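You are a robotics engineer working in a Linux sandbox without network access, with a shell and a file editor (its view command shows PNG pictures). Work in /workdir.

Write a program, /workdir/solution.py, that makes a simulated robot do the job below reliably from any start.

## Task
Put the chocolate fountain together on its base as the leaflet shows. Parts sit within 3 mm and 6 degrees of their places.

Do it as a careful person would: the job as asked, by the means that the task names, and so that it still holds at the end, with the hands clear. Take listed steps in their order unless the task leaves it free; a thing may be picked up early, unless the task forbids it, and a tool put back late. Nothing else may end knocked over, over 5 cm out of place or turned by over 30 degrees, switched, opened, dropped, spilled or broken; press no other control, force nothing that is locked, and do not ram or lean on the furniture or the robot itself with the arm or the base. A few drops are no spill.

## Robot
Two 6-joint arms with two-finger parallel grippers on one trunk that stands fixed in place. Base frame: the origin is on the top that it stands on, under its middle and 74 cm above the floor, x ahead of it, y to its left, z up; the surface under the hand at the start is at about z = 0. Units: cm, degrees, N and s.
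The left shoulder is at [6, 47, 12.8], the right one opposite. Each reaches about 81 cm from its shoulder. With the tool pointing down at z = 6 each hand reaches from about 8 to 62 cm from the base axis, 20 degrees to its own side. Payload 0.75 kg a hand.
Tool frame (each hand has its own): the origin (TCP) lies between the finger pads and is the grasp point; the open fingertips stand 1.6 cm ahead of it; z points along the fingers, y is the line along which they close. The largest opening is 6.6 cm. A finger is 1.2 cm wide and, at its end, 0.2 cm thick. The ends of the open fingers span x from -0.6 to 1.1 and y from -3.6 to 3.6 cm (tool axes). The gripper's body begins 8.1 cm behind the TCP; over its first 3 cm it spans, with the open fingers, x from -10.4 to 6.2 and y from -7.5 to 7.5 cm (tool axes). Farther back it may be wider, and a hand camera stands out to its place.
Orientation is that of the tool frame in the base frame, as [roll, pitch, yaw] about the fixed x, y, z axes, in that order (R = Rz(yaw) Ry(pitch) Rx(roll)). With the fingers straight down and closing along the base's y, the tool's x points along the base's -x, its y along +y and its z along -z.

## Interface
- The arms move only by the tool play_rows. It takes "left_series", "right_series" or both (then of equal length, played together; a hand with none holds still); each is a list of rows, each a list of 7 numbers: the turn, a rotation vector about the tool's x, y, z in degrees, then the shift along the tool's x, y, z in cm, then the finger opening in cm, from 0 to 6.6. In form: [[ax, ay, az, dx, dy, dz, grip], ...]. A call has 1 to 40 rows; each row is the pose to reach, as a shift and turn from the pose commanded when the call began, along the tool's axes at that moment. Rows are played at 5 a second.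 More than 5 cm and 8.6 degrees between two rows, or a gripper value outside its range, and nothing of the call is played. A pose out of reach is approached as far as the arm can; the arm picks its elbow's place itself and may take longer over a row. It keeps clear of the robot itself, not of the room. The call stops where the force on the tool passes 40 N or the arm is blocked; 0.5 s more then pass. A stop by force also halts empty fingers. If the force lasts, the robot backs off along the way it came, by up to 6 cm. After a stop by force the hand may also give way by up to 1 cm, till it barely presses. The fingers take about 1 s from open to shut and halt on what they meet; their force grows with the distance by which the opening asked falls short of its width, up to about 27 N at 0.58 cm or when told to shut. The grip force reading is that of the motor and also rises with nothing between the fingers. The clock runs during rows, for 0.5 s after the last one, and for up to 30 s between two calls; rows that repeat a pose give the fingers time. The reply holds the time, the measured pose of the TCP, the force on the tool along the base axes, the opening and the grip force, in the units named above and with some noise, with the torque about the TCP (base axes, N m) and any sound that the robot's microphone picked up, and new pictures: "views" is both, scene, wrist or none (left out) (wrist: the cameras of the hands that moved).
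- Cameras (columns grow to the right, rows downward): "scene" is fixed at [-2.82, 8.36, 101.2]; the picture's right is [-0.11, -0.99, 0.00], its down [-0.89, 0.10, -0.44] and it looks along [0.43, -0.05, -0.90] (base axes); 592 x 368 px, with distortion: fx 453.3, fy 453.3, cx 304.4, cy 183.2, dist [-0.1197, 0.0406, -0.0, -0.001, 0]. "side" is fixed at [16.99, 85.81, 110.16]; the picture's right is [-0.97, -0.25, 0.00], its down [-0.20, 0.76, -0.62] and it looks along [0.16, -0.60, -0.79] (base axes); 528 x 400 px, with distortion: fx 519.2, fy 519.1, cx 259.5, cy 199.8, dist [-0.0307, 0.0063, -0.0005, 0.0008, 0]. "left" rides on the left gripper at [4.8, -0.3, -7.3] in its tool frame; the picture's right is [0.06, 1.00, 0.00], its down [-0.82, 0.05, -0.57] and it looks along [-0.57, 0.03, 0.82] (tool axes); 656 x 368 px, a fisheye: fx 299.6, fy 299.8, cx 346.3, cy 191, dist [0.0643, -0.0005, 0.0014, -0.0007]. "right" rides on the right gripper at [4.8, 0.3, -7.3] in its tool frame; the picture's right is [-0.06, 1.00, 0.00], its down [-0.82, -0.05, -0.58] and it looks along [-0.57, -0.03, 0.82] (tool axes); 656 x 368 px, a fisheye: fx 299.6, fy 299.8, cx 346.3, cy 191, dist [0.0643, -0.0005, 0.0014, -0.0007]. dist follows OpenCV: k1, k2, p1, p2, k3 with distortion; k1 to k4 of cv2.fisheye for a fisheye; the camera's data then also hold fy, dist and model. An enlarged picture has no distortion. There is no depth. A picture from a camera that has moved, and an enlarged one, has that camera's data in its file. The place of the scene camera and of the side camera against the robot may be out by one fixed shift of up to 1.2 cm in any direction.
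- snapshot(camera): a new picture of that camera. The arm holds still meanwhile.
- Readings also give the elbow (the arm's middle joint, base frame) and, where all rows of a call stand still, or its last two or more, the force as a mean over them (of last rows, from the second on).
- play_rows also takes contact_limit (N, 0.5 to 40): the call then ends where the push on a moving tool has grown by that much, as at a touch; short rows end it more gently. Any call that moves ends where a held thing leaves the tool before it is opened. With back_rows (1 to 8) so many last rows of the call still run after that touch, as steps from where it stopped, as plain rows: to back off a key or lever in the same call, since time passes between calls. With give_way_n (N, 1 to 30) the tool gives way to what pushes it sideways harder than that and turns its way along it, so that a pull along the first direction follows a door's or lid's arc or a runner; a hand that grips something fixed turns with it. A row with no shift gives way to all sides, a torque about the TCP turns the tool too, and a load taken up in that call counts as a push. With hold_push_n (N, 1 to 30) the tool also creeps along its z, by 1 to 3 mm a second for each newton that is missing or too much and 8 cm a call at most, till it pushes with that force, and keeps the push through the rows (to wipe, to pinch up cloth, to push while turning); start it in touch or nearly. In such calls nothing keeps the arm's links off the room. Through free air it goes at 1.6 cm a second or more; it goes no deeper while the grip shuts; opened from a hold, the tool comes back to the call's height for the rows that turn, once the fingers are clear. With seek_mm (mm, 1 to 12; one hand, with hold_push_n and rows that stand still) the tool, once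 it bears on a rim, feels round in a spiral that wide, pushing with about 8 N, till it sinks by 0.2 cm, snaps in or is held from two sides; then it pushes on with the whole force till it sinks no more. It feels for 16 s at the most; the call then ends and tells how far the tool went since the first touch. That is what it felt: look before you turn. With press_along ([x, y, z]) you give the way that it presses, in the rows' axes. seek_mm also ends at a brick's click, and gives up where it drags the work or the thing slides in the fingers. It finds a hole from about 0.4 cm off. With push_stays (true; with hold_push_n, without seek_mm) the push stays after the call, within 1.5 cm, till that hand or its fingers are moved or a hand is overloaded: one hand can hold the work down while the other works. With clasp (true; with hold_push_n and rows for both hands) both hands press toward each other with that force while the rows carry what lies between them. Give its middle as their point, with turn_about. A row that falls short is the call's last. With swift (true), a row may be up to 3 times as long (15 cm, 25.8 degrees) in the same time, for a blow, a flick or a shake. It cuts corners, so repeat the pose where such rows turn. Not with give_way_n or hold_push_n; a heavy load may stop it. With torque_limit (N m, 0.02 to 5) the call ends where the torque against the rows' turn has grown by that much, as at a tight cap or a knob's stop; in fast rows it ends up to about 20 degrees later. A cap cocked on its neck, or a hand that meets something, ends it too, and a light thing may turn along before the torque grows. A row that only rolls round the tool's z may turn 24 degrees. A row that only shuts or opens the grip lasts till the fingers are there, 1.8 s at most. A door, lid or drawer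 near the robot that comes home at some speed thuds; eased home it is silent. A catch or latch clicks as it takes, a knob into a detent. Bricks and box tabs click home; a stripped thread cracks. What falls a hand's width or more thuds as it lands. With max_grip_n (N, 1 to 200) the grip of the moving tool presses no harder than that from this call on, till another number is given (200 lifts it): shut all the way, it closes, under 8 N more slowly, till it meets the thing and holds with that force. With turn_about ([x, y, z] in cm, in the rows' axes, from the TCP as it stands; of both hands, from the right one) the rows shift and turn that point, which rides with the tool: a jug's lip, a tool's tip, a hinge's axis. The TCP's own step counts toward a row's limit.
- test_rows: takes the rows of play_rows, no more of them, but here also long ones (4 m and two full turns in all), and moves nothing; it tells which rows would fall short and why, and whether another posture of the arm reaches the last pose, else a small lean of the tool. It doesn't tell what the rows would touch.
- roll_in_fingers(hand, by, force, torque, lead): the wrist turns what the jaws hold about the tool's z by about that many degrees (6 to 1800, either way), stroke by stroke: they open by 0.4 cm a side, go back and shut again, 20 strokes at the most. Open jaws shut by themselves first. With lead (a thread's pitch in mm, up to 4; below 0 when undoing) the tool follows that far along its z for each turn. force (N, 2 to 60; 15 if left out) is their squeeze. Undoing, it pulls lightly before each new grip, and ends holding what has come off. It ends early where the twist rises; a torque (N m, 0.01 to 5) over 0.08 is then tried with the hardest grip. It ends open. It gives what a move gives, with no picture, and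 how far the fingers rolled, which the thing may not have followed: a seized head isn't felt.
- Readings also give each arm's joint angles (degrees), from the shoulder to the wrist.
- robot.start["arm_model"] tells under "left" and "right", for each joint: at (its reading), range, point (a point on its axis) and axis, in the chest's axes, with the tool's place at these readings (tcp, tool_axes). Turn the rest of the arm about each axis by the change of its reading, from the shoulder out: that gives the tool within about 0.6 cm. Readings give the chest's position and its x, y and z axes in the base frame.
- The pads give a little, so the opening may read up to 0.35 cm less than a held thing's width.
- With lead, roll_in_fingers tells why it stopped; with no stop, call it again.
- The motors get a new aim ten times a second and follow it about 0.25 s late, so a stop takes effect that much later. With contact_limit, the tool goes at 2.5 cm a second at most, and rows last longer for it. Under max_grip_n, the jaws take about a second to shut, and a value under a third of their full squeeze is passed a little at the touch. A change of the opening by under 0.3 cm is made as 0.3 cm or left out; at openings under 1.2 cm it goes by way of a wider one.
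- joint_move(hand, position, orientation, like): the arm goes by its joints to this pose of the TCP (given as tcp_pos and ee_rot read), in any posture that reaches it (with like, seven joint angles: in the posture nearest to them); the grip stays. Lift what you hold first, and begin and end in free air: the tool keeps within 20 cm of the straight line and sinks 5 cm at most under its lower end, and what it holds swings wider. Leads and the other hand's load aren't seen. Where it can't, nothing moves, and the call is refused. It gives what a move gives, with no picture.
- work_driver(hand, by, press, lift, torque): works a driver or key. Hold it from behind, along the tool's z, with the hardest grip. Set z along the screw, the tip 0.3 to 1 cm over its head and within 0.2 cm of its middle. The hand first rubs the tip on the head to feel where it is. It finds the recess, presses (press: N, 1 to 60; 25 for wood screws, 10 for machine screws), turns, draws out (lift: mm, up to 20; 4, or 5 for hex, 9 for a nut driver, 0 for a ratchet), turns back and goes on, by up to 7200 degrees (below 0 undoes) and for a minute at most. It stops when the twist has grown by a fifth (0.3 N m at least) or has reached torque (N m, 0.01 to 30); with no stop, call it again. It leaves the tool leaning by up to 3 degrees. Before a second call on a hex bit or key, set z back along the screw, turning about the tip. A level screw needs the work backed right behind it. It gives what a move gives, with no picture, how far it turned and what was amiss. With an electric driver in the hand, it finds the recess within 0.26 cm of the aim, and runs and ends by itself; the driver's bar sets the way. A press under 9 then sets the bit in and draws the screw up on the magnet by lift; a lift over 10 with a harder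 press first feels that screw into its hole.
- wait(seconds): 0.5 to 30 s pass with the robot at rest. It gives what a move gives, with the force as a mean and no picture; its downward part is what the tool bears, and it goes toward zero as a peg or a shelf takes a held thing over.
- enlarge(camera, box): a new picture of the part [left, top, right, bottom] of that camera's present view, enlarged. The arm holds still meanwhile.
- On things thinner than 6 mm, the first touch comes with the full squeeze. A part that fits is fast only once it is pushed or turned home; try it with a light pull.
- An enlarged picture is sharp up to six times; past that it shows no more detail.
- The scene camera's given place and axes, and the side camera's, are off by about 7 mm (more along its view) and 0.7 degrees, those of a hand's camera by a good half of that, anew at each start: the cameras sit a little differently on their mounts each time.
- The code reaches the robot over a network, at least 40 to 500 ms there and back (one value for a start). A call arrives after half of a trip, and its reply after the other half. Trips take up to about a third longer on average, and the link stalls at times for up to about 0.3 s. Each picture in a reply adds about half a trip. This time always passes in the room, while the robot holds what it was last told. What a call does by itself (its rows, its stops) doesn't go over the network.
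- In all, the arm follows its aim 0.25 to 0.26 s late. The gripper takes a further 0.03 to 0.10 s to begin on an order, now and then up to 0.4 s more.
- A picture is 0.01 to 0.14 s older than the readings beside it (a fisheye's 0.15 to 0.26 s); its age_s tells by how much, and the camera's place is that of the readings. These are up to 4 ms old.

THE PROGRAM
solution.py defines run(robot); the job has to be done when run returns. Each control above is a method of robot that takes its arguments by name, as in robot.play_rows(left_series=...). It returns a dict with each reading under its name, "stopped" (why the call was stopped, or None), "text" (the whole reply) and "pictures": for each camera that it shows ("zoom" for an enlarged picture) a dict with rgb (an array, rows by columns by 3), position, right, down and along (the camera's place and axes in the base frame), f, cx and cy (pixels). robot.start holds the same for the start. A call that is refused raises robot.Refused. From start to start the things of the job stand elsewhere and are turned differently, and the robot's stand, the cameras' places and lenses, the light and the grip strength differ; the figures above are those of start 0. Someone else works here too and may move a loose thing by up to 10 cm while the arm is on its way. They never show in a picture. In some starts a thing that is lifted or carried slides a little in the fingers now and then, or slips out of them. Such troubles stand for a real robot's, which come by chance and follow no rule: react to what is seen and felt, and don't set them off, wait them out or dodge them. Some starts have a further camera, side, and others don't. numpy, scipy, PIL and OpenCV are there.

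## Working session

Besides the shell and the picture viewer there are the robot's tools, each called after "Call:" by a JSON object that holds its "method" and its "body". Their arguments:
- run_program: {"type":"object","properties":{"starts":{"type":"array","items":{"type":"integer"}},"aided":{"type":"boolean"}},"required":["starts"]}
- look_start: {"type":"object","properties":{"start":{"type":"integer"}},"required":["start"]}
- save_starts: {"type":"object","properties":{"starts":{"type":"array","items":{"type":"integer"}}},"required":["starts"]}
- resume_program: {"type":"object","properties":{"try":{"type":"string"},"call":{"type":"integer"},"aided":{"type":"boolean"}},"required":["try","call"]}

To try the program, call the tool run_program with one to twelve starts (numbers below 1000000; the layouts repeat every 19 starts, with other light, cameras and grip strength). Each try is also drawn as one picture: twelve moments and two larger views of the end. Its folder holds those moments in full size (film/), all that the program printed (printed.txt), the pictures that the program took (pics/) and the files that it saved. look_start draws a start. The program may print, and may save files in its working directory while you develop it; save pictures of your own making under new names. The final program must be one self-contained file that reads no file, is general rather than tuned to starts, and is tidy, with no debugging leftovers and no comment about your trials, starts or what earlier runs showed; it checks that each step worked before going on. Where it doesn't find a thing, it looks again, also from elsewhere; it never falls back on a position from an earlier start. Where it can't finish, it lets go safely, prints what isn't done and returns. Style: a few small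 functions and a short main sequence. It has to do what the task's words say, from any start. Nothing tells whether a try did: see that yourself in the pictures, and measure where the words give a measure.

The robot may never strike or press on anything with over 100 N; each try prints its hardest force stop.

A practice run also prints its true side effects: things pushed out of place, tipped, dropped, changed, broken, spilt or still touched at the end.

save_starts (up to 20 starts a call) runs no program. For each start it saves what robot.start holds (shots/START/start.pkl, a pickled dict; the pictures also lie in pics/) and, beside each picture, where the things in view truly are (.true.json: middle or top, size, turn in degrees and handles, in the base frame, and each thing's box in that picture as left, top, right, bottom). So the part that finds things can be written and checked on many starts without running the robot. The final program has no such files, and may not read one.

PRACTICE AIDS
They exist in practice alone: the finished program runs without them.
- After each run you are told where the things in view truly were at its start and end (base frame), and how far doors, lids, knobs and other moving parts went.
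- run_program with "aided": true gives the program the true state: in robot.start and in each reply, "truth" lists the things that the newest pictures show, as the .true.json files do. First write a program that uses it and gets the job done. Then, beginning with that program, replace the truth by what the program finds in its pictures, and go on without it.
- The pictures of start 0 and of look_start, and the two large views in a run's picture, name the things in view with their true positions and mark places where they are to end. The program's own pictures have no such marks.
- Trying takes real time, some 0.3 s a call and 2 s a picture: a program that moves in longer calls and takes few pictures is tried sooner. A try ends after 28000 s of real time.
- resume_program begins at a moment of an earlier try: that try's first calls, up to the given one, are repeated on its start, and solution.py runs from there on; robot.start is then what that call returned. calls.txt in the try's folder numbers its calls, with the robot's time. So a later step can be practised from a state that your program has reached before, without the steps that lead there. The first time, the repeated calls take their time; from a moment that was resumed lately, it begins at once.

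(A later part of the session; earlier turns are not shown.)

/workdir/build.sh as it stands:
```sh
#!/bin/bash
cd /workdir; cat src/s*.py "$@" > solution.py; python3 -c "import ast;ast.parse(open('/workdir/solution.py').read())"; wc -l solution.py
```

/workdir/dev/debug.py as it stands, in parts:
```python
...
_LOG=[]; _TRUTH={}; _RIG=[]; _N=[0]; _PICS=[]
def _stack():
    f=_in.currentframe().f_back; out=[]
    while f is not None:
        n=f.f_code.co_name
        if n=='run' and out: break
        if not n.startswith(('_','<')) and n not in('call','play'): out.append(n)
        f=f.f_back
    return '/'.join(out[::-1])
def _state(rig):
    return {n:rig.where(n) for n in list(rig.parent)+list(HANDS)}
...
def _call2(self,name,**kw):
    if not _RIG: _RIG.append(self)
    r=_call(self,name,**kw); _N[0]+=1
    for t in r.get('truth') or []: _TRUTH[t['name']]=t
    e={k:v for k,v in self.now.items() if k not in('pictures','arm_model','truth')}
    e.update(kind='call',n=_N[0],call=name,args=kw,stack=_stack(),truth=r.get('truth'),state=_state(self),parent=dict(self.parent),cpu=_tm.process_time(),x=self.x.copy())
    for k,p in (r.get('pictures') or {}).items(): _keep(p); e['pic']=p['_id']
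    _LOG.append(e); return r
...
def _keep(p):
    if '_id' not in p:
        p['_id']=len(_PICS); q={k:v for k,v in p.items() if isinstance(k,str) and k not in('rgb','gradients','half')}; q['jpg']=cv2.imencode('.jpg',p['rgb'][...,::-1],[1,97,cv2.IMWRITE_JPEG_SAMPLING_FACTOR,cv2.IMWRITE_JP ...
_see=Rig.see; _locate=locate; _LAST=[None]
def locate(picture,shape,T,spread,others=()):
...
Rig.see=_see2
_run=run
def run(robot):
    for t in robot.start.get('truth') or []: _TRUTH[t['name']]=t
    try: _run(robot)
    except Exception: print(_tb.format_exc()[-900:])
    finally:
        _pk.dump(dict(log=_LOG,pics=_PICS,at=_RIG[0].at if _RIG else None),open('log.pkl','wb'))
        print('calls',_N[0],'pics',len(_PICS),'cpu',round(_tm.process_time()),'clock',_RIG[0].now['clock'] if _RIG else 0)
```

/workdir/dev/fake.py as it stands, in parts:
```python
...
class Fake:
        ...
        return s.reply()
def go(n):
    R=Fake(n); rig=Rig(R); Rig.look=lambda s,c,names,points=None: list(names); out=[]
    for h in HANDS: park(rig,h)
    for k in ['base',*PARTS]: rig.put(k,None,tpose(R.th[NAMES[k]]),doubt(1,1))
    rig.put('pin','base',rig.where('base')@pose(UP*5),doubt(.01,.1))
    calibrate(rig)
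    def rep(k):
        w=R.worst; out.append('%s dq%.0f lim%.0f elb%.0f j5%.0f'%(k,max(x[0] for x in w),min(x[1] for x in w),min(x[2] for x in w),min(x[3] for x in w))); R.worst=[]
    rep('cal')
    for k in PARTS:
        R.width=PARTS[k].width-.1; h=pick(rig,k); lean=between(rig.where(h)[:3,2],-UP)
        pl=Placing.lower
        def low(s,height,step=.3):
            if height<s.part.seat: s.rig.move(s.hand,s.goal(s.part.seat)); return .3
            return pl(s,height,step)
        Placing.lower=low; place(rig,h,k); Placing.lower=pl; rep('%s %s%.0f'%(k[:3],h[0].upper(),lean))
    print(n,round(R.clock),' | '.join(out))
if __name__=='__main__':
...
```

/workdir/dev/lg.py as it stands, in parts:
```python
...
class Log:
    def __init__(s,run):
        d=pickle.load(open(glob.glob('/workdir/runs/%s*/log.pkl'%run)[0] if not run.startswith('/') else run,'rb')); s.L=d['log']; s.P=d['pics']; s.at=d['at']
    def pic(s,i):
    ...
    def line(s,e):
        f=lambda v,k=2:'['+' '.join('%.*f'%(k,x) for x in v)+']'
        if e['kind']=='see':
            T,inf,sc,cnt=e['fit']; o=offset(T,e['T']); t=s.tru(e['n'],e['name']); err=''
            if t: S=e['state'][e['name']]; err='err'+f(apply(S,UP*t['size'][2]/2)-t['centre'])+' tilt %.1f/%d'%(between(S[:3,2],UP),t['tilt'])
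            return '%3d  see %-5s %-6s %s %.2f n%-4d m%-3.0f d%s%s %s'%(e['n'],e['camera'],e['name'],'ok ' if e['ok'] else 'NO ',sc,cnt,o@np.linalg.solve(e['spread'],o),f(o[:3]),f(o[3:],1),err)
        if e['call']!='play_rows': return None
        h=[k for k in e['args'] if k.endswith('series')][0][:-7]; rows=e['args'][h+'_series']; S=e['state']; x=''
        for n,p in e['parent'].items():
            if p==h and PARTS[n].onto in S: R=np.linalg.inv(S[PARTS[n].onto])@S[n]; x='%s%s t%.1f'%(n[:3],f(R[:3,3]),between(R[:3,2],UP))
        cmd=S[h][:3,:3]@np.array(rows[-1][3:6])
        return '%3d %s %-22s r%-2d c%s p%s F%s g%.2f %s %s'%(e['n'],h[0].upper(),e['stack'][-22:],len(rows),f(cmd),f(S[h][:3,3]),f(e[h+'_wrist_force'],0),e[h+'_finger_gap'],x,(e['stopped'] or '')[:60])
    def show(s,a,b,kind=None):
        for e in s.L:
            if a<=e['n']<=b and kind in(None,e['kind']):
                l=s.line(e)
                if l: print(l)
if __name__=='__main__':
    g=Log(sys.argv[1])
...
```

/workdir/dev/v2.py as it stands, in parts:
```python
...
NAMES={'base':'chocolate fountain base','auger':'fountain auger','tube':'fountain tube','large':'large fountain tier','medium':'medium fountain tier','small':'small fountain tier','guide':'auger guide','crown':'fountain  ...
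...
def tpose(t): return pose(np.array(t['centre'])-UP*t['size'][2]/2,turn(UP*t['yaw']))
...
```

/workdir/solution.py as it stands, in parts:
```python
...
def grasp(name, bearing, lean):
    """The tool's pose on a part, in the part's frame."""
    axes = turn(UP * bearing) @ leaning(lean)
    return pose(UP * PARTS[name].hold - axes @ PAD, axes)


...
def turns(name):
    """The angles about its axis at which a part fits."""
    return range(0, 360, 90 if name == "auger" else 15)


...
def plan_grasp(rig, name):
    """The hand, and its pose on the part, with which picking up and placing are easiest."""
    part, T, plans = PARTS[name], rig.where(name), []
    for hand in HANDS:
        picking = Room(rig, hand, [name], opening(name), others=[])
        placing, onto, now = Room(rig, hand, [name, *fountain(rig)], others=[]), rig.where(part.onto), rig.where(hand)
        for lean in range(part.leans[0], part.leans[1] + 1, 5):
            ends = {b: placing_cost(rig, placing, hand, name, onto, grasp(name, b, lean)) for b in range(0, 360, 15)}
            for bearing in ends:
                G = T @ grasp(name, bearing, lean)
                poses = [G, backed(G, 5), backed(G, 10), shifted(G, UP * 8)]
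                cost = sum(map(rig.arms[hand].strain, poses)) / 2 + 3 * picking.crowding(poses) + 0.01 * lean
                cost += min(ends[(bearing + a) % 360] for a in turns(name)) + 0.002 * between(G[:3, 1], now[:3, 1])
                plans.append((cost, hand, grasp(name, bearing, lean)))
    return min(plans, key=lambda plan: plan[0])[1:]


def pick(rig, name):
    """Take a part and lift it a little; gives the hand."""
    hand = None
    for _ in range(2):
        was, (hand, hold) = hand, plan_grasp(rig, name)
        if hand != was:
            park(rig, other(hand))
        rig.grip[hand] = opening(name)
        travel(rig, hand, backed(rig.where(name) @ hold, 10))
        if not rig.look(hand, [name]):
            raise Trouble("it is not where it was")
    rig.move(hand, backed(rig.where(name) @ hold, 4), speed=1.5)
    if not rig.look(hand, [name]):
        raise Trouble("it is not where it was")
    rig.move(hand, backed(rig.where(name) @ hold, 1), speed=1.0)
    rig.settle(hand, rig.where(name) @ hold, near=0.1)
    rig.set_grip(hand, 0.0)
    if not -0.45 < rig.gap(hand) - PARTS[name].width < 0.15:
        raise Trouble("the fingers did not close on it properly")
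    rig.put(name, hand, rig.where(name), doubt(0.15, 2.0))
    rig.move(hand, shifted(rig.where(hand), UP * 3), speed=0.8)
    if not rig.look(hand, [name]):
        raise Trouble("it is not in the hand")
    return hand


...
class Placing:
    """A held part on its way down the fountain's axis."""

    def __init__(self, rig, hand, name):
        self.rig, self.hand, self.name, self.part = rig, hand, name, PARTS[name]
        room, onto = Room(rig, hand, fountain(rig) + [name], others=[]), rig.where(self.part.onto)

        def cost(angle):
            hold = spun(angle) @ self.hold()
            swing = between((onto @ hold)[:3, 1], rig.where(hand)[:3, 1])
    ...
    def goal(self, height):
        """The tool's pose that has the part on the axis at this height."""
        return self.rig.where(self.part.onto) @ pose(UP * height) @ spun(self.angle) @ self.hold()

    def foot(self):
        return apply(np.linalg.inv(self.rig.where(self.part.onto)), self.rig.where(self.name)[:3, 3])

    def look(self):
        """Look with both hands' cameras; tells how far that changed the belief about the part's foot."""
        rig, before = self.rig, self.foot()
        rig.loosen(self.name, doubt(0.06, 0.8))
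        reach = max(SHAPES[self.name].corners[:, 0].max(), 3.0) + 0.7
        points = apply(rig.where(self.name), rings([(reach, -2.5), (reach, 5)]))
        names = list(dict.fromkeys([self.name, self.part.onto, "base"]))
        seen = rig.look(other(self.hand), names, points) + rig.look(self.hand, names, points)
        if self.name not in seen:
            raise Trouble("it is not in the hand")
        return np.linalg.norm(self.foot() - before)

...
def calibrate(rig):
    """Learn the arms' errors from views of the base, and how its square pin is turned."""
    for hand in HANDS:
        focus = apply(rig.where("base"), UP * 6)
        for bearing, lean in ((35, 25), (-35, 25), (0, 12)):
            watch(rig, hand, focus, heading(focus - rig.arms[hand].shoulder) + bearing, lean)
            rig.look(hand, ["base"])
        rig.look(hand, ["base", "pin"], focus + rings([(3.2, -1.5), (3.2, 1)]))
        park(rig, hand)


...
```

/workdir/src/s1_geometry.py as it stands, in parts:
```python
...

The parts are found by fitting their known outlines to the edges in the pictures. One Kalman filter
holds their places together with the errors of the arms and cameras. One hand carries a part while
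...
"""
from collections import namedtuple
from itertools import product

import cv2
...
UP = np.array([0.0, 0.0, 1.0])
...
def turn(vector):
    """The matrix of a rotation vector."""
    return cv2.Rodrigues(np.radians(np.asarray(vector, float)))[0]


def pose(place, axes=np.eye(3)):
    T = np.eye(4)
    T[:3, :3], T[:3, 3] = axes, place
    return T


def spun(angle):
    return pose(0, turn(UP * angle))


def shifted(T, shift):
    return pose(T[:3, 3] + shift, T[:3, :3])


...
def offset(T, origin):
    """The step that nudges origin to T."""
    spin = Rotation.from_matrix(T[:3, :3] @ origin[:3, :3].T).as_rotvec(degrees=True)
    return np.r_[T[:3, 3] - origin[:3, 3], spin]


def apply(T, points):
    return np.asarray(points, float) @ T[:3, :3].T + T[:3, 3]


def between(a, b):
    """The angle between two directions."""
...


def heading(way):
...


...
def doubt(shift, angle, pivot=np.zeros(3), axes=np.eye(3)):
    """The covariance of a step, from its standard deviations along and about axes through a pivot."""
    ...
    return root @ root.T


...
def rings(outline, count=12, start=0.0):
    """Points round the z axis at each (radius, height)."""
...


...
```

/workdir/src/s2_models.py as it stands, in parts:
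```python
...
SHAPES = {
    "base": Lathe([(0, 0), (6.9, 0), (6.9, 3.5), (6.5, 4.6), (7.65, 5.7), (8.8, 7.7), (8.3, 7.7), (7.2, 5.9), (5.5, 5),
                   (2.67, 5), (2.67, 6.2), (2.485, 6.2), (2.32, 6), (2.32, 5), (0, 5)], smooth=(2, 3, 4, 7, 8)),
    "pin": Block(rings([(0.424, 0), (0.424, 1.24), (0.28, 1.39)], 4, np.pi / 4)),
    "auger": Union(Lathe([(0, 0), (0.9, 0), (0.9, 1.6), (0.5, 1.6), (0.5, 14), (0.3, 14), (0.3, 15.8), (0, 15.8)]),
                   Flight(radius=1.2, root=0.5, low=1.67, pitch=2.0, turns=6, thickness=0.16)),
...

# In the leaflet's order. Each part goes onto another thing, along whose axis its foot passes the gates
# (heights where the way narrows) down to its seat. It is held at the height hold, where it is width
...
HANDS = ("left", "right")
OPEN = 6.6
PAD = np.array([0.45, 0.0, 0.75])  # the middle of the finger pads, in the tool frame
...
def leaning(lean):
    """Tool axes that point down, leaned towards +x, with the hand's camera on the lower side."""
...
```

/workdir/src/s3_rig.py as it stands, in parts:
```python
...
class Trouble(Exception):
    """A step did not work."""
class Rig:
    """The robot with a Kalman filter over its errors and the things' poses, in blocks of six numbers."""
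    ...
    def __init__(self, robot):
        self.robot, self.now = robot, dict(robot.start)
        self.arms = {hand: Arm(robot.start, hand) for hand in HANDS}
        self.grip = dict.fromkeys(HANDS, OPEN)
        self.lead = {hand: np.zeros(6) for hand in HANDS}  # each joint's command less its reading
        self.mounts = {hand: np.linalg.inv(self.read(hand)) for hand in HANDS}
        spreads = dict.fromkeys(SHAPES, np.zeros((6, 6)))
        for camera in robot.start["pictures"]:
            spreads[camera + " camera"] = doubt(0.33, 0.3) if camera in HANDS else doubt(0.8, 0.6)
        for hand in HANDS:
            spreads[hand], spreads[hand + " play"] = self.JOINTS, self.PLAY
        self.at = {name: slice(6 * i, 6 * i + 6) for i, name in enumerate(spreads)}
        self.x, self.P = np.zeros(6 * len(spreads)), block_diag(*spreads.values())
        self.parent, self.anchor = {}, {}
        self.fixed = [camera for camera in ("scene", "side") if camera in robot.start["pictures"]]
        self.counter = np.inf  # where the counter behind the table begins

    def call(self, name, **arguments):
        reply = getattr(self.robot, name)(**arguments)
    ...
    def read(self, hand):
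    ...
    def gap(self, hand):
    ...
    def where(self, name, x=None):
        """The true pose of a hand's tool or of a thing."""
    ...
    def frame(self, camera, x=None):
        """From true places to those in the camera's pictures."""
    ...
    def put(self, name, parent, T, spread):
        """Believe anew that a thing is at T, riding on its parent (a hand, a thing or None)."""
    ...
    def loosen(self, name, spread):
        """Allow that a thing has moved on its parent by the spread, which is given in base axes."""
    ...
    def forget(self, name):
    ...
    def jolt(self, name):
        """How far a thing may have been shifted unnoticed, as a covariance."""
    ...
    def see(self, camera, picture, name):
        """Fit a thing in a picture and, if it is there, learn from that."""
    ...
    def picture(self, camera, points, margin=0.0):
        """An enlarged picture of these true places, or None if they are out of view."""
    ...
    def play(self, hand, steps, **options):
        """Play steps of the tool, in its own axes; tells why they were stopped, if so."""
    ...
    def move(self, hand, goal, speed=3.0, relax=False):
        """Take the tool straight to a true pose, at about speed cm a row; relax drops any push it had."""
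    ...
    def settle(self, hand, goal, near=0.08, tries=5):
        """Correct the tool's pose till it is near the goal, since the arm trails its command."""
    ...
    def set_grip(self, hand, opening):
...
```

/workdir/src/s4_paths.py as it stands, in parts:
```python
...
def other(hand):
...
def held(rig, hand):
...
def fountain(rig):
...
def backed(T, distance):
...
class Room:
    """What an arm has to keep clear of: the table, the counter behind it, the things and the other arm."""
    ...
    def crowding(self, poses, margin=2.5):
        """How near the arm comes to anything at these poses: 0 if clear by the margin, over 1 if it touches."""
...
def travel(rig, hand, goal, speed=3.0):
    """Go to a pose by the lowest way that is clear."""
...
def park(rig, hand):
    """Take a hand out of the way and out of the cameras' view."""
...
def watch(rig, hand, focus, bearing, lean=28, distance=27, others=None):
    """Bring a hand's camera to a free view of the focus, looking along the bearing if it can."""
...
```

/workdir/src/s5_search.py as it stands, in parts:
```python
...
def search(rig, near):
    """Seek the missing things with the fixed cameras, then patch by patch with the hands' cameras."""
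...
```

```bash
cd /workdir; cat > src/s6_job.py <<'E'


# ---------------------------------------------------------------- picking up

def grasp(name, bearing, lean):
    """The tool's pose on a part, in the part's frame."""
    axes = turn(UP * bearing) @ leaning(lean)
    return pose(UP * PARTS[name].hold - axes @ PAD, axes)


def opening(name):
    return min(PARTS[name].width + 2.2, OPEN)


def gripped(rig, hand, name):
    return -0.45 < rig.gap(hand) - PARTS[name].width < 0.15


def turns(name):
    """The angles about its axis at which a part fits."""
    return range(0, 360, 90 if name == "auger" else 15)


def placing_cost(rig, room, hand, name, hold):
    poses = [rig.where(PARTS[name].onto) @ pose(UP * height) @ hold for height in (PARTS[name].over, PARTS[name].seat)]
    return sum(map(rig.arms[hand].strain, poses)) + 2 * room.crowding([*poses, backed(poses[1], 7)])


def on_axis(rig, name):
    """A part's pose on the thing that it goes onto."""
    return np.linalg.inv(rig.where(PARTS[name].onto)) @ rig.where(name)


def threaded(rig, name):
    x, y, z = on_axis(rig, name)[:3, 3]
    return np.hypot(x, y) < 1.0 and z < PARTS[name].over - 1


def seated(rig, name):
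    T = on_axis(rig, name)
    return np.linalg.norm(T[:3, 3] - UP * PARTS[name].seat) < 0.3 and between(T[:3, 2], UP) < 6


def plan_grasp(rig, name):
    """The hand, and its pose on the part, with which picking up and placing are easiest."""
    part, T, plans = PARTS[name], rig.where(name), []
    for hand in HANDS:
        picking = Room(rig, hand, [name] + fountain(rig) * threaded(rig, name), opening(name), others=[])
        placing, now = Room(rig, hand, [name, *fountain(rig)], others=[]), rig.where(hand)
        for lean in range(part.leans[0], part.leans[1] + 1, 5):
            ends = {b: placing_cost(rig, placing, hand, name, grasp(name, b, lean)) for b in range(0, 360, 15)}
            for bearing in ends:
                G = T @ grasp(name, bearing, lean)
                poses = [G, backed(G, 5), backed(G, 10), shifted(G, UP * 8)]
                cost = sum(map(rig.arms[hand].strain, poses)) / 2 + 3 * picking.crowding(poses) + 0.01 * lean
                cost += min(ends[(bearing + a) % 360] for a in turns(name)) + 0.002 * between(G[:3, 1], now[:3, 1])
                plans.append((cost, hand, grasp(name, bearing, lean)))
    return min(plans, key=lambda plan: plan[0])[1:]


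def confirm(rig, hand, name):
    if not rig.look(hand, [name]):
        raise Trouble("it is not where it should be")


def pick(rig, name):
    """Take a part and lift it a little; gives the hand."""
    for _ in range(2):
        hand, hold = plan_grasp(rig, name)
        park(rig, other(hand))
        rig.grip[hand] = opening(name)
        travel(rig, hand, backed(rig.where(name) @ hold, 10))
        confirm(rig, hand, name)
    rig.move(hand, backed(rig.where(name) @ hold, 4), speed=1.5)
    confirm(rig, hand, name)
    rig.move(hand, backed(rig.where(name) @ hold, 1), speed=1.0)
    rig.settle(hand, rig.where(name) @ hold, near=0.1)
    rig.home = rig.where(name)
    rig.set_grip(hand, 0.0)
    if not gripped(rig, hand, name):
        raise Trouble("the fingers did not close on it properly")
    rig.put(name, hand, rig.home, np.zeros((6, 6)))
    rig.loosen(name, 0.06 * rig.jolt(name))
    if not threaded(rig, name):
        rig.move(hand, shifted(rig.where(hand), UP * 3), speed=0.6, relax=True)
    confirm(rig, hand, name)
    return hand


def lower(rig, hand, goal, done, step):
    """Go down in steps, each to goal(step), till done() or till something bears the load; tells whether done."""
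    behind = 0.0
    while not done():
        before = rig.where(hand)[2, 3]
        stopped = rig.move(hand, goal(step), speed=step)
        behind = max(0.9 * behind + step - (before - rig.where(hand)[2, 3]), 0.0)
        if stopped or behind > 0.8:
            return False
    return True


def release(rig, hand, name, parent):
    rig.move(hand, rig.where(hand), relax=True)
    rig.put(name, parent, rig.where(name), doubt(0.2, 2.0))
    rig.set_grip(hand, opening(name))
    rig.move(hand, backed(rig.where(hand), 9), speed=1.5)


# ---------------------------------------------------------------- putting on

class Placing:
    """A held part on its way down the fountain's axis."""

    def __init__(self, rig, hand, name):
        self.rig, self.hand, self.name, self.part = rig, hand, name, PARTS[name]
        room, onto = Room(rig, hand, fountain(rig) + [name], others=[]), rig.where(self.part.onto)

        def cost(angle):
            hold = spun(angle) @ self.hold()
            swing = between((onto @ hold)[:3, 1], rig.where(hand)[:3, 1])
            return placing_cost(rig, room, hand, name, hold) + swing * (1 if threaded(rig, name) else 0.001)

        self.angle = min(turns(name), key=cost)

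    def hold(self):
        return np.linalg.inv(self.rig.where(self.name)) @ self.rig.where(self.hand)

    def height(self):
        return on_axis(self.rig, self.name)[2, 3]

    def goal(self, height):
        """The tool's pose that has the part on the axis at this height."""
        return self.rig.where(self.part.onto) @ pose(UP * height) @ spun(self.angle) @ self.hold()

    def look(self):
        """Look with both hands' cameras; tells how far that changed the belief about the part's foot."""
        rig, before = self.rig, on_axis(self.rig, self.name)
        rig.loosen(self.name, 0.01 * rig.jolt(self.name))
        points = apply(rig.where(self.name), rings([(max(SHAPES[self.name].corners[:, 0].max(), 3.0), z) for z in (-2, 4)]))
        names = list(dict.fromkeys([self.name, self.part.onto, "base"]))
        if self.name not in rig.look(other(self.hand), names, points) + rig.look(self.hand, names, points):
            raise Trouble("it is not where it should be in the hand")
        return np.linalg.norm(offset(on_axis(rig, self.name), before)[:3])

    def line_up(self, height):
        for _ in range(3):
            self.rig.settle(self.hand, self.goal(height), near=0.12, tries=3)
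            if self.look() < 0.12:
                break

    def lower(self, height, step=0.3):
        return lower(self.rig, self.hand, lambda down: self.goal(self.height() - down), lambda: self.height() < height, step)

    def feel(self):
        """Let the part feel its way past the edge that it bears on."""
        self.rig.move(self.hand, self.rig.where(self.hand), relax=True)
        down = -self.rig.where(self.hand)[2, :3]
        self.rig.play(self.hand, np.zeros((2, 6)), hold_push_n=5, seek_mm=4, press_along=down.tolist())

    def pass_gate(self, gate):
        for _ in range(3):
            if self.height() < gate - 0.4:
                return
            self.lower(gate + 1.5, step=0.7)
            if self.height() > gate - 0.2:
                self.line_up(gate + 0.6)
            if not self.lower(gate - 0.5):
                self.feel()
            self.look()
        if self.height() > gate - 0.4:
            raise Trouble("it does not go on")

    def seat(self):
        for _ in range(3):
            self.lower(self.part.seat + 0.8, step=0.6)
            self.lower(self.part.seat - 1)
            self.look()
            if self.height() < self.part.seat + 0.25:
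                return
            self.feel()
        raise Trouble("it does not go home")


def place(rig, hand, name):
    """Put a held part on the fountain, with the other hand's camera watching."""
    part, placing = PARTS[name], Placing(rig, hand, name)
    top, bottom = placing.goal(part.over), placing.goal(part.seat)
    focus = apply(rig.where(part.onto), UP * ((part.gates[0] + part.gates[-1]) / 2 + 0.5))
    watch(rig, other(hand), focus, heading(-top[:3, 2]), others=[top, bottom, rig.where(hand)])
    if not rig.look(other(hand), list(dict.fromkeys(["base", part.onto]))):
        raise Trouble("the base is not where it should be")
    if not threaded(rig, name):
        travel(rig, hand, placing.goal(part.over), speed=2.0)
        rig.loosen(name, 0.06 * rig.jolt(name))
        placing.line_up(part.over)
    for gate in part.gates:
        placing.pass_gate(gate)
    placing.seat()
    release(rig, hand, name, "base")
    for camera in (other(hand), hand):
        rig.look(camera, [name, part.onto])


# ---------------------------------------------------------------- the job

def calibrate(rig):
    """Learn the arms' errors from views of the base, and how its square pin is turned."""
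    rig.put("pin", "base", rig.where("base") @ pose(UP * 5), doubt(0.01, [0.1, 0.1, 26]))
    for hand in HANDS:
        focus = apply(rig.where("base"), UP * 6)
        for bearing, lean in ((35, 25), (-35, 25), (0, 12)):
            watch(rig, hand, focus, heading(focus - rig.arms[hand].shoulder) + bearing, lean)
            rig.look(hand, ["base"])
        rig.look(hand, ["base", "pin"], focus + rings([(2.5, -1), (2.5, 0.5)]))
        park(rig, hand)


def take_stock(rig, name):
    """With the hands out of the way, check where the loose things are, and seek those that are not there."""
    for hand in HANDS:
        park(rig, hand)
    for thing in [thing for thing, parent in rig.parent.items() if parent is None]:
        rig.loosen(thing, 0.003 * rig.jolt(thing))
        if any(rig.look(camera, [thing]) for camera in rig.fixed):
            continue
        if thing == "base":
            rig.loosen(thing, doubt([5, 5, 0], 0))
            rig.look("scene", [thing])
        else:
            rig.forget(thing)
    search(rig, rig.home[:3, 3])
    if not {"base", name} <= set(rig.parent):
        raise Trouble("it can't be found")
    if "pin" not in rig.parent:
        rig.counter = rig.where("base")[0, 3] + 18
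        calibrate(rig)


def put_back(rig, hand, name):
    """Set a held part down where it was taken from."""
    hold = np.linalg.inv(rig.where(name)) @ rig.where(hand)
    if threaded(rig, name):
        rig.move(hand, shifted(rig.where(hand), UP * (PARTS[name].over - on_axis(rig, name)[2, 3])), speed=0.6)
    travel(rig, hand, shifted(rig.home @ hold, UP * 2.5), speed=2.0)
    rig.settle(hand, shifted(rig.home @ hold, UP * 2.0))

    def goal(down):
        return shifted(rig.home @ hold, UP * (rig.where(name)[2, 3] - rig.home[2, 3] - down))

    lower(rig, hand, goal, lambda: rig.where(name)[2, 3] < rig.home[2, 3] - 1.5, 0.4)
    release(rig, hand, name, None)


def let_go(rig, name):
    """After a trouble, leave both hands empty, open and clear of the things."""
    for hand in HANDS:
        if held(rig, hand) and rig.gap(hand) > 0.4:
            with suppress(Trouble):
                put_back(rig, hand, name)
        if held(rig, hand):
            rig.forget(name)
        if rig.grip[hand] == 0:
            rig.set_grip(hand, opening(name))
            rig.move(hand, backed(rig.where(hand), 7), speed=1.5, relax=True)


def mount(rig, name):
    """Get one part onto its seat, starting over after a trouble; tells whether it is there."""
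    for _ in range(6):
        try:
            take_stock(rig, name)
            place(rig, pick(rig, name), name)
            if seated(rig, name):
                return True
            print(f"The {name} is not on its seat yet.")
        except Trouble as trouble:
            print(f"Trouble with the {name}: {trouble}.")
            let_go(rig, name)
    return False


def run(robot):
    rig = Rig(robot)
    for hand in HANDS:
        rig.see(hand, dict(robot.start["pictures"][hand]), hand)
    left = list(PARTS)
    while left and mount(rig, left[0]):
        left.pop(0)
    for hand in HANDS:
        park(rig, hand)
    print("Not put on: " + ", ".join(left) if left else "The fountain is assembled.")
E
python3 - <<'E'
def sub(path,a,b):
    s=open(path).read(); assert s.count(a)==1,(path,a,s.count(a)); open(path,'w').write(s.replace(a,b))
m='/workdir/src/s2_models.py'
s=open(m).read(); a=s.index('# In the leaflet'); b=s.index('HANDS = ')
s=s[:a]+'''# In the leaflet's order. Each part goes onto another thing, along whose axis its foot comes down from
# the height over, through the gates (where the way narrows), to its seat. It is held at the height hold,
# where it is width wide, by a hand that leans within leans.
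Part = namedtuple("Part", "onto over gates seat hold width leans")
PARTS = {
    "auger": Part("pin", 4.5, (1.4,), 0.0, 8.5, 2.4, (20, 60)),
    "tube": Part("base", 22.3, (18.9, 6.2), 5.0, 7.6, 4.1, (40, 60)),
    "large": Part("tube", 17.6, (13.3, 10.5, 7.3), 4.1, 2.95, 4.84, (35, 55)),
    "medium": Part("tube", 17.6, (13.3, 10.5), 7.3, 2.95, 4.38, (30, 55)),
    "small": Part("tube", 17.6, (13.3,), 10.5, 2.95, 3.95, (25, 55)),
    "guide": Part("tube", 17.6, (15.8, 15.0), 14.3, 1.75, 3.16, (25, 55)),
    "crown": Part("tube", 17.8, (16.1,), 13.6, 3.1, 5.8, (25, 55)),
}

'''+s[b:]
open(m,'w').write(s)
sub('/workdir/src/s1_geometry.py','from collections import namedtuple\n','from collections import namedtuple\nfrom contextlib import suppress\n')
sub('/workdir/src/s3_rig.py','''        self.counter = np.inf  # where the counter behind the table begins
''','''        self.counter = np.inf  # where the counter behind the table begins
        self.home = pose([32, 0, 0])  # where the last part was taken from
''')
sub('/workdir/src/s6_job.py','return np.hypot(x, y) < 1.0 and z < PARTS[name].over - 1','return bool(np.hypot(x, y) < 1.0 and z < PARTS[name].over - 1)')
d='/workdir/dev/debug.py'
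s=open(d).read()
a=s.index('_see=Rig.see'); b=s.index('_run=run')
s=s[:a]+'''_see=Rig.see; _locate=locate; _LAST=[]; _DEPTH=[0]
def locate(picture,shape,T,spread,others=()):
    _DEPTH[0]+=1; f=_locate(picture,shape,T,spread,others); _DEPTH[0]-=1
    if not _DEPTH[0]: _LAST.append((T,spread,tuple(f)))
    return f
def _see2(self,camera,picture,name,*a,**k):
    _keep(picture); fr=self.frame(camera); solids={n:fr@S for n,S in _state(self).items()}; del _LAST[:]
    lo=[]; self.loosen=lambda *a: (lo.append(1),Rig.loosen(self,*a))
    ok=_see(self,camera,picture,name,*a,**k); del self.loosen; u=_LAST[-1 if lo else 0]
    _LOG.append(dict(kind='see',n=_N[0],camera=camera,name=name,pic=picture['_id'],T=u[0],spread=u[1],fit=u[2],ok=ok,jolted=bool(lo),scores=[l[2][2] for l in _LAST],solids=solids,gaps={h:self.gap(h) for h in HANDS},stack=_stack(),state=_state(self),x=self.x.copy(),sd=np.sqrt(np.abs(np.diag(self.P)))))
    return ok
Rig.see=_see2
_bm=best_match
def best_match(rig,name,camera,views,poses,*a,**k):
    f,T=_bm(rig,name,camera,views,poses,*a,**k)
    _LOG.append(dict(kind='match',n=_N[0],camera=camera,name=name,views=[(v[0],v[1]['_id']) for v in views],poses=len(poses),fit=tuple(f),T=T,frame=rig.frame(camera),state=_state(rig)))
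    return f,T
_print=print
def print(*a):
    _LOG.append(dict(kind='say',n=_N[0],text=' '.join(map(str,a)))); _print(_N[0],*a)
'''+s[b:]
s=s.replace("    if not _RIG: _RIG.append(self)\n","    if not _RIG: _RIG.append(self)\n    if _N[0]>2500: raise RuntimeError('too many calls')\n")
s=s.replace("cpu=_tm.process_time(),","cpu=_tm.process_time(),lead={h:v.copy() for h,v in self.lead.items()},")
s=s.replace("print(_tb.format_exc()[-900:])","print(_tb.format_exc()[-700:])")
s=s.replace("_pk.dump(dict(log=_LOG,pics=_PICS,","_pk.dump(dict(start={k:v for k,v in robot.start.items() if k!='pictures'},cams={c:{k:v for k,v in p.items() if k!='rgb'} for c,p in robot.start['pictures'].items()},log=_LOG,pics=_PICS,")
open(d,'w').write(s)
l='/workdir/dev/lg.py'
sub(l,"s.at=d['at']","s.at=d['at']; s.d=d")
sub(l,"""        if e['call']!='play_rows': return None""","""        if e['kind']=='say': return '%3d >>> %s'%(e['n'],e['text'])
        if e['kind']=='match': return '%3d  match %-5s %-6s v%d p%d %.2f n%d %s'%(e['n'],e['camera'],e['name'],len(e['views']),e['poses'],e['fit'][2],e['fit'][3],'' if e['T'] is None else f(e['fit'][0][:3,3],1)+' tilt %.0f'%between(e['fit'][0][:3,2],UP))
        if e['call']!='play_rows': return None""")
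sub(l,"'ok ' if e['ok'] else 'NO ',sc,","('JOLT' if e.get('jolted') else 'ok ' if e['ok'] else 'NO ')+''.join('(%.2f)'%v for v in e.get('scores',[]) if v!=sc),sc,")
sub(l,"if p==h and PARTS[n].onto in S","if p==h and n in PARTS and PARTS[n].onto in S")
sub(l,"if a<=e['n']<=b and kind in(None,e['kind']):","if a<=e['n']<=b and (kind is None or e['kind'] in kind):")
f='/workdir/dev/fake.py'
s=open(f).read(); a=s.index('def go(n)'); b=s.index("if __name__")
s=s[:a]+'''def go(n):
    R=Fake(n); rig=Rig(R); Rig.look=lambda s,c,names,points=None: list(names); out=[]
    for k in ['base',*PARTS]: rig.put(k,None,tpose(R.th[NAMES[k]]),doubt(1,1))
    def rep(k):
        w=R.worst; out.append('%s dq%.0f lim%.0f elb%.0f j5%.0f'%(k,max(x[0] for x in w),min(x[1] for x in w),min(x[2] for x in w),min(x[3] for x in w))); R.worst=[]
    take_stock(rig,'auger'); rep('cal')
    for k in PARTS:
        take_stock(rig,k)
        R.width=PARTS[k].width-.1; h=pick(rig,k); lean=between(rig.where(h)[:3,2],-UP)
        pl=Placing.lower
        def low(s,height,step=.3):
            if height<s.part.seat: s.rig.move(s.hand,s.goal(s.part.seat)); return False
            return pl(s,height,step)
        Placing.lower=low; place(rig,h,k); Placing.lower=pl; rep('%s %s%.0f'%(k[:3],h[0].upper(),lean))
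    print(n,round(R.clock),' | '.join(out))
Rig.FRICTION=np.zeros(6)
'''+s[b:]
open(f,'w').write(s)
E
cd dev; time python3 fake.py 12 1 9 14
```

```text
12 409 cal dq15 lim22 elb61 j556 | aug L20 dq10 lim26 elb66 j559 | tub L40 dq12 lim22 elb40 j541 | lar L35 dq16 lim26 elb65 j540 | med L50 dq14 lim16 elb48 j534 | sma R55 dq14 lim26 elb48 j529 | gui L30 dq9 lim26 elb65 j534 | cro L25 dq9 lim26 elb42 j553
1 419 cal dq16 lim24 elb57 j556 | aug L20 dq9 lim26 elb66 j562 | tub L50 dq13 lim19 elb47 j549 | lar L35 dq17 lim26 elb65 j534 | med R45 dq17 lim22 elb54 j535 | sma R45 dq10 lim19 elb54 j537 | gui L25 dq10 lim20 elb65 j539 | cro L25 dq10 lim20 elb42 j564
9 415 cal dq13 lim26 elb68 j556 | aug L20 dq9 lim26 elb66 j562 | tub R55 dq7 lim26 elb54 j530 | lar L35 dq15 lim26 elb67 j530 | med R45 dq14 lim26 elb54 j534 | sma R45 dq10 lim26 elb54 j541 | gui L30 dq9 lim26 elb64 j536 | cro L30 dq10 lim26 elb38 j544
14 417 cal dq14 lim16 elb45 j556 | aug L20 dq9 lim26 elb66 j563 | tub R40 dq14 lim26 elb58 j534 | lar L35 dq26 lim19 elb65 j545 | med R30 dq17 lim21 elb60 j542 | sma R30 dq10 lim25 elb60 j540 | gui L30 dq11 lim26 elb66 j539 | cro R30 dq16 lim26 elb59 j539
13.434646368026733
real	0m57.426s
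user	0m57.487s
sys	0m0.068s
```

```bash
cd /workdir; ./build.sh dev/debug.py
```

```text
1234 solution.py
```

Call:
{"method": "run_program", "body": {"starts": [0,12,2,13], "aided": true}}

```text
start 0: the program ran to its end; ended at 433 s after 307 calls; force stops 29, the hardest at 58 N; side effects: none; picture: runs/008_start0/film.png
truly, at the start (base frame, cm): chocolate fountain base middle [37.4, 8.8, 4.9], turned -88.0 degrees; fountain auger middle [41.7, 24.0, 8.9], turned -88.0 degrees; fountain tube middle [50.8, -4.0, 8.5], turned 89.0 degrees; large fountain tier middle [24.7, 28.8, 2.6], turned 11.0 degrees; medium fountain tier middle [30.6, -25.4, 2.6], turned -175.0 degrees; small fountain tier middle [49.5, -24.7, 2.6], turned 162.0 degrees; auger guide middle [46.7, 29.8, 1.9], turned -135.0 degrees; fountain crown middle [22.2, -3.2, 2.3], turned 143.0 degrees; blue parts board middle [36.4, 8.8, 1.2], turned -88.0 degrees; fountain leaflet middle [67.4, 20.9, 28.6], turned -97.0 degrees; waffle iron lid middle [72.0, -9.9, 24.2], turned to -0.0 degrees (shut 0.0, open 100.0); waffle iron middle [72.0, -11.6, 18.9], turned 180.0 degrees; waffle iron cord middle [68.0, -27.0, 16.9]; waffle iron plug middle [69.0, -32.3, 24.3], turned 180.0 degrees; waffle iron dial middle [77.8, -1.3, 18.9], turned to 0.0 degrees (shut 0.0, open 90.0)
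truly, at the end (base frame, cm): chocolate fountain base middle [37.0, 9.0, 4.9], turned -84.0 degrees; fountain auger middle [53.8, 28.0, 0.2], turned -180.0 degrees; fountain tube middle [50.8, -4.0, 8.5], turned 89.0 degrees; large fountain tier middle [24.7, 28.8, 2.6], turned 11.0 degrees; medium fountain tier middle [30.6, -25.4, 2.6], turned -175.0 degrees; small fountain tier middle [49.4, -24.7, 2.6], turned 162.0 degrees; auger guide middle [44.1, 37.5, 1.9], turned 178.0 degrees; fountain crown middle [22.2, -3.2, 2.3], turned 143.0 degrees
truly, parts that move: waffle iron lid turns from 0 (shut) to 100 (open) degrees: -0 at the start, -0 to -0 on the way, -0 at the end; waffle iron dial turns from 0 (shut) to 90 (open) degrees: 0 at the start, 0 to 0 on the way, 0 at the end; top baking drawer slides from 0 (shut) to 392 (open) mm: 0 at the start, 0 to 0 on the way, 0 at the end; second baking drawer slides from 0 (shut) to 392 (open) mm: 0 at the start, 0 to 0 on the way, 0 at the end
129 Trouble with the auger: it does not go home.
201 Trouble with the auger: the arm met something on its way.
225 Trouble with the auger: the fingers did not close on it properly.
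251 Trouble with the auger: the fingers did not close on it properly.
277 Trouble with the auger: the fingers did not close on it properly.
303 Trouble with the auger: the fingers did not close on it properly.
307 Not put on: auger, tube, large, medium, small, guide, crown
307 calls 307 pics 170 cpu 84 clock 432.8

start 12: the program ran to its end; ended at 61 s after 51 calls; force stops 0; side effects: none; picture: runs/008_start12/film.png
truly, at the start (base frame, cm): chocolate fountain base middle [35.3, 14.2, 4.9], turned -87.0 degrees; fountain auger middle [39.5, 29.5, 8.9], turned -87.0 degrees; fountain tube middle [43.6, -4.0, 8.5], turned 90.0 degrees; large fountain tier middle [33.3, 39.6, 2.6], turned -16.0 degrees; medium fountain tier middle [29.6, -19.7, 2.6], turned 87.0 degrees; small fountain tier middle [45.2, -22.0, 2.6], turned 64.0 degrees; auger guide middle [34.7, 27.3, 1.9], turned 22.0 degrees; fountain crown middle [29.1, -6.6, 2.8], turned -93.0 degrees; blue parts board middle [34.3, 14.2, 1.2], turned -87.0 degrees; fountain leaflet middle [66.3, 19.9, 28.6], turned -90.0 degrees; waffle iron lid middle [72.0, -9.9, 24.2], turned to -0.0 degrees (shut 0.0, open 100.0); waffle iron cord middle [68.0, -27.0, 16.9]; waffle iron middle [72.0, -11.6, 18.9], turned 180.0 degrees; waffle iron plug middle [69.0, -32.3, 24.3], turned 180.0 degrees
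truly, at the end (base frame, cm): chocolate fountain base middle [35.3, 14.2, 4.9], turned -87.0 degrees; fountain auger middle [39.5, 29.5, 8.9], turned -87.0 degrees; fountain tube middle [43.6, -4.0, 8.5], turned 90.0 degrees; large fountain tier middle [33.3, 39.6, 2.6], turned -16.0 degrees; medium fountain tier middle [29.6, -19.7, 2.6], turned 87.0 degrees; small fountain tier middle [45.2, -22.0, 2.6], turned 64.0 degrees; auger guide middle [34.7, 27.3, 1.9], turned 22.0 degrees; fountain crown middle [29.1, -6.6, 2.8], turned -93.0 degrees; blue parts board middle [34.3, 14.2, 1.2], turned -87.0 degrees; fountain leaflet middle [66.3, 19.9, 28.6], turned -90.0 degrees; top baking drawer middle [79.0, 20.6, 0.3], slid to 0.0 (shut 0.0, open 39.2)
truly, parts that move: waffle iron lid turns from 0 (shut) to 100 (open) degrees: -0 at the start, -0 to -0 on the way, -0 at the end; top baking drawer slides from 0 (shut) to 392 (open) mm: 0 at the start, 0 to 0 on the way, 0 at the end
solution.py:639: RuntimeWarning: invalid value encountered in sqrt
  margin = 0.8 + 2.5 * np.sqrt(np.diag(H @ self.P @ H.T)[:3].mean())
solution.py:634: RuntimeWarning: invalid value encountered in cast
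  return self.call("enlarge", camera=camera, box=box.round().astype(int).tolist())["pictures"]["zoom"]
50 re = self.picture(camera, points, margin)
  File "solution.py", line 634, in picture
    return self.call("enlarge", camera=camera, box=box.round().astype(int).tolist())["pictures"]["zoom"]
           ~~~~~~~~~^^^^^^^^^^^^^^^^^^^^^^^^^^^^^^^^^^^^^^^^^^^^^^^^^^^^^^^^^^^^^^^^
  File "solution.py", line 1197, in _call2
    r=_call(self,name,**kw); _N[0]+=1
  File "solution.py", line 515, in call
    reply = getattr(self.robot, name)(**arguments)
           ~~~~~~~~~~~~^^
Refused: -9223372036854775808 is not a number from 0 to 656

50 calls 50 pics 38 cpu 23 clock 61.4

start 2: the program ran to its end; ended at 496 s after 360 calls; force stops 0; side effects: none; picture: runs/008_start2/film.png
truly, at the start (base frame, cm): chocolate fountain base middle [34.5, 9.9, 4.9], turned -88.0 degrees; fountain auger middle [39.0, 25.0, 8.9], turned -88.0 degrees; fountain tube middle [41.6, -5.7, 8.5], turned 105.0 degrees; large fountain tier middle [40.5, 37.0, 2.6], turned -15.0 degrees; medium fountain tier middle [28.8, -18.3, 2.6], turned -88.0 degrees; small fountain tier middle [46.2, -23.1, 2.6], turned -22.0 degrees; auger guide middle [33.3, 23.3, 1.9], turned -120.0 degrees; fountain crown middle [22.8, 25.9, 2.8], turned 27.0 degrees; blue parts board middle [33.5, 9.8, 1.2], turned -88.0 degrees; fountain leaflet middle [67.2, 19.4, 28.6], turned -84.0 degrees; waffle iron cord middle [68.0, -27.0, 16.9]; waffle iron lid middle [72.0, -9.9, 24.2], turned to -0.0 degrees (shut 0.0, open 100.0); waffle iron middle [72.0, -11.6, 18.9], turned 180.0 degrees; waffle iron plug middle [69.0, -32.3, 24.3], turned 180.0 degrees
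truly, at the end (base frame, cm): chocolate fountain base middle [34.5, 9.9, 4.9], turned -88.0 degrees; fountain auger middle [34.5, 9.8, 13.9], turned -88.0 degrees; fountain tube middle [42.1, -6.6, 8.5], turned 104.0 degrees; large fountain tier middle [40.6, 37.0, 2.6], turned -15.0 degrees; medium fountain tier middle [28.8, -18.3, 2.6], turned -88.0 degrees; small fountain tier middle [46.2, -23.1, 2.6], turned -22.0 degrees; auger guide middle [33.3, 23.3, 1.9], turned -120.0 degrees; fountain crown middle [22.8, 25.9, 2.8], turned 27.0 degrees
truly, parts that move: waffle iron lid turns from 0 (shut) to 100 (open) degrees: -0 at the start, -0 to -0 on the way, -0 at the end; waffle iron dial turns from 0 (shut) to 90 (open) degrees: 0 at the start, 0 to 0 on the way, 0 at the end; top baking drawer slides from 0 (shut) to 392 (open) mm: 0 at the start, 0 to 0 on the way, 0 at the end
127 Trouble with the tube: the base is not where it should be.
171 Trouble with the tube: the base is not where it should be.
211 Trouble with the tube: the base is not where it should be.
257 Trouble with the tube: the base is not where it should be.
301 Trouble with the tube: the base is not where it should be.
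345 Trouble with the tube: the base is not where it should be.
360 Not put on: tube, large, medium, small, guide, crown
360 calls 360 pics 125 cpu 62 clock 495.9

start 13: the program ran to its end; ended at 990 s after 672 calls; force stops 0; side effects: none; picture: runs/008_start13/film.png
truly, at the start (base frame, cm): chocolate fountain base middle [31.2, 5.2, 4.9], turned -89.0 degrees; fountain auger middle [36.0, 20.2, 8.9], turned -89.0 degrees; fountain tube middle [37.7, -12.1, 8.5], turned -165.0 degrees; large fountain tier middle [35.2, 34.9, 2.6], turned -148.0 degrees; medium fountain tier middle [24.5, -20.1, 2.6], turned 172.0 degrees; small fountain tier middle [40.1, -26.4, 2.6], turned -14.0 degrees; auger guide middle [42.2, 19.3, 1.9], turned -52.0 degrees; fountain crown middle [24.9, -9.9, 2.8], turned -89.0 degrees; blue parts board middle [30.2, 5.2, 1.2], turned -89.0 degrees; fountain leaflet middle [60.1, 21.0, 28.6], turned -86.0 degrees; waffle iron cord middle [63.0, -27.0, 16.9]; waffle iron plug middle [64.0, -32.3, 24.3], turned 180.0 degrees; waffle iron lid middle [67.0, -9.9, 24.2], turned to -0.0 degrees (shut 0.0, open 100.0); waffle iron middle [67.0, -11.6, 18.9], turned 180.0 degrees; waffle iron dial middle [72.8, -1.3, 18.9], turned to 0.0 degrees (shut 0.0, open 90.0)
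truly, at the end (base frame, cm): chocolate fountain base middle [31.2, 5.2, 4.9], turned -89.0 degrees; fountain auger middle [31.3, 5.2, 13.9], turned 180.0 degrees; fountain tube middle [31.2, 5.3, 13.5], turned -133.0 degrees; large fountain tier middle [31.2, 5.3, 11.7], turned -164.0 degrees; medium fountain tier middle [31.2, 5.3, 14.9], turned -145.0 degrees; small fountain tier middle [31.2, 5.3, 18.1], turned 59.0 degrees; auger guide middle [31.2, 5.3, 21.3], turned -49.0 degrees; fountain crown middle [24.9, -9.9, 2.8], turned -89.0 degrees
truly, parts that move: waffle iron lid turns from 0 (shut) to 100 (open) degrees: -0 at the start, -0 to -0 on the way, -0 at the end; waffle iron dial turns from 0 (shut) to 90 (open) degrees: 0 at the start, 0 to 0 on the way, 0 at the end; top baking drawer slides from 0 (shut) to 392 (open) mm: 0 at the start, 0 to 0 on the way, 0 at the end; second baking drawer slides from 0 (shut) to 392 (open) mm: 0 at the start, 0 to 0 on the way, 0 at the end
123 Trouble with the tube: it is not where it should be.
166 Trouble with the tube: it slipped out of the fingers.
solution.py:363: RuntimeWarning: covariance is not symmetric positive-semidefinite.
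  drawn = [nudged(T, s) for s in np.random.default_rng(0).multivariate_normal(np.zeros(6), spread, 24, method="eigh")]
solution.py:307: RuntimeWarning: covariance is not symmetric positive-semidefinite.
  trials = np.r_[np.zeros((1, 6)), chance.multivariate_normal(np.zeros(6), cloud, tries, method="eigh")]
507 Trouble with the guide: it is not where it should be.
581 The guide is not on its seat yet.
612 The guide is not on its seat yet.
638 The guide is not on its seat yet.
644 Trouble with the guide: it is not where it should be.
670 The guide is not on its seat yet.
672 Not put on: guide, crown
672 calls 672 pics 267 cpu 155 clock 990.3
```

```bash
cd /workdir/dev; python3 lg.py 008_start12 0 50 see,match | cut -c1-150
```

```text
  0  see left  left   ok  0.54 n298  m2   d[-0.22 0.10 0.39][-0.0 0.0 -0.4] 
  0  see right right  ok  0.55 n301  m3   d[-0.09 -0.44 -0.32][0.0 -0.1 -0.2] 
 20  match scene base   v18 p1 0.76 n326 [35.5 15.5 1.1] tilt 0
 21  match scene base   v1 p1 0.78 n447 [35.5 15.5 1.1] tilt 0
 21  see scene base   ok  0.79 n447  m1   d[-0.04 0.14 0.10][0.4 -0.1 -0.0] err[0.09 0.97 -0.05] tilt 0.1/0
 21  match scene large  v18 p2 0.76 n145 [33.5 40.9 0.7] tilt 1
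 22  match scene large  v1 p2 0.80 n244 [33.6 41.0 0.4] tilt 0
 22  see scene large  ok  0.78 n243  m2   d[0.82 0.68 -0.89][-0.1 -0.1 -0.0] err[-0.17 0.78 -0.35] tilt 0.1/0
 22  match scene medium v18 p2 0.80 n127 [30.4 -18.2 0.1] tilt 1
 23  match scene medium v1 p2 0.87 n214 [30.5 -18.3 -0.2] tilt 1
 23  see scene medium ok  0.88 n215  m1   d[0.33 -0.25 -0.95][0.3 -0.1 -0.0] err[0.48 0.91 -0.40] tilt 0.3/0
 23  match scene small  v18 p2 0.73 n111 [46.0 -20.3 0.2] tilt 1
 24  match scene small  v1 p2 0.82 n172 [46.1 -20.4 -0.2] tilt 1
 24  see scene small  ok  0.82 n171  m1   d[-0.06 0.22 -0.76][0.4 0.4 -0.0] err[0.58 0.99 -0.36] tilt 0.5/0
 24  match scene tube   v18 p2 0.68 n203 [44.3 -2.4 0.2] tilt 1
 25  match scene tube   v1 p34 0.71 n328 [44.3 -2.4 0.0] tilt 1
 25  see scene tube   ok  0.69 n328  m5   d[1.76 -0.03 -0.77][0.1 -6.0 -0.0] err[0.16 0.96 -0.12] tilt 0.2/0
 25  match scene crown  v18 p2 0.72 n122 [29.8 -5.2 0.2] tilt 1
 26  match scene crown  v1 p34 0.85 n211 [29.8 -5.2 0.2] tilt 0
 26  see scene crown  ok  0.86 n211  m0   d[-0.03 -0.04 -0.09][-0.0 0.1 -0.0] err[0.25 0.76 -0.09] tilt 0.1/0
 26  match scene auger  v18 p25 0.70 n133 [39.9 30.9 0.6] tilt 1
 27  match scene auger  v1 p25 0.58 n224 [39.8 30.8 0.9] tilt 1
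 27  see scene auger  ok (0.60) 0.61 n228  m1   d[-0.13 -0.08 0.33][0.4 0.3 -53.1] err[-0.23 0.72 0.15] tilt 0.3/0
 27  match scene guide  v18 p2 0.84 n49 [35.0 28.7 0.5] tilt 1
 28  match scene guide  v1 p34 0.69 n87 [35.0 28.6 0.8] tilt 1
 28  see scene guide  ok  0.65 n85   m5   d[0.02 -0.80 -0.35][-27.9 0.0 -0.8] err[-0.27 0.76 0.24] tilt 0.3/0
 30  see left  base   ok  0.64 n510  m2   d[-1.63 -0.10 -0.96][-1.4 3.4 2.0] err[-0.04 0.85 -0.02] tilt 0.0/0
 32  see left  base   ok  0.74 n702  m3   d[0.19 0.20 0.10][-0.3 0.3 0.5] err[-0.12 0.99 0.00] tilt 0.1/0
 34  see left  base   ok  0.85 n652  m1   d[-0.00 0.09 0.15][0.0 0.1 0.0] err[-0.12 0.98 0.01] tilt 0.1/0
 35  see left  base   ok  0.78 n588  m2   d[-0.02 0.00 0.07][-0.0 0.1 -0.0] err[-0.12 0.98 0.01] tilt 0.1/0
 35  see left  pin    ok (0.61) 0.62 n96   m1   d[0.02 -0.02 -0.01][0.2 0.2 3.5] 
 38  see right base   ok  0.66 n517  m12  d[-0.20 -0.75 0.61][2.2 3.4 -4.8] err[-0.53 0.48 0.01] tilt 0.1/0
 40  see right base   ok  0.70 n727  m2   d[-0.08 0.01 0.16][0.4 -0.1 -1.1] err[-0.61 0.39 0.01] tilt 0.2/0
 42  see right base   ok  0.72 n751  m1   d[-0.01 -0.07 0.12][0.2 -0.0 -0.2] err[-0.64 0.36 0.01] tilt 0.2/0
 43  see right base   ok  0.69 n607  m2   d[0.00 -0.03 0.06][0.1 -0.0 -0.1] err[-0.65 0.35 0.01] tilt 0.2/0
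 43  see right pin    ok  0.76 n75   m1   d[0.00 -0.02 0.03][-0.0 0.0 0.0] 
 47  see left  auger  ok (0.64) 0.61 n485  m5   d[0.12 -0.25 0.11][-0.3 -0.2 -10.6] err[-0.59 0.21 0.15] tilt 0.4/0
 49  see left  auger  JOLT(0.60) 0.67 n521  m3   d[0.06 -0.04 -0.07][-0.7 -1.2 -24.1] err[-0.62 0.31 0.09] tilt 0.8/0
```

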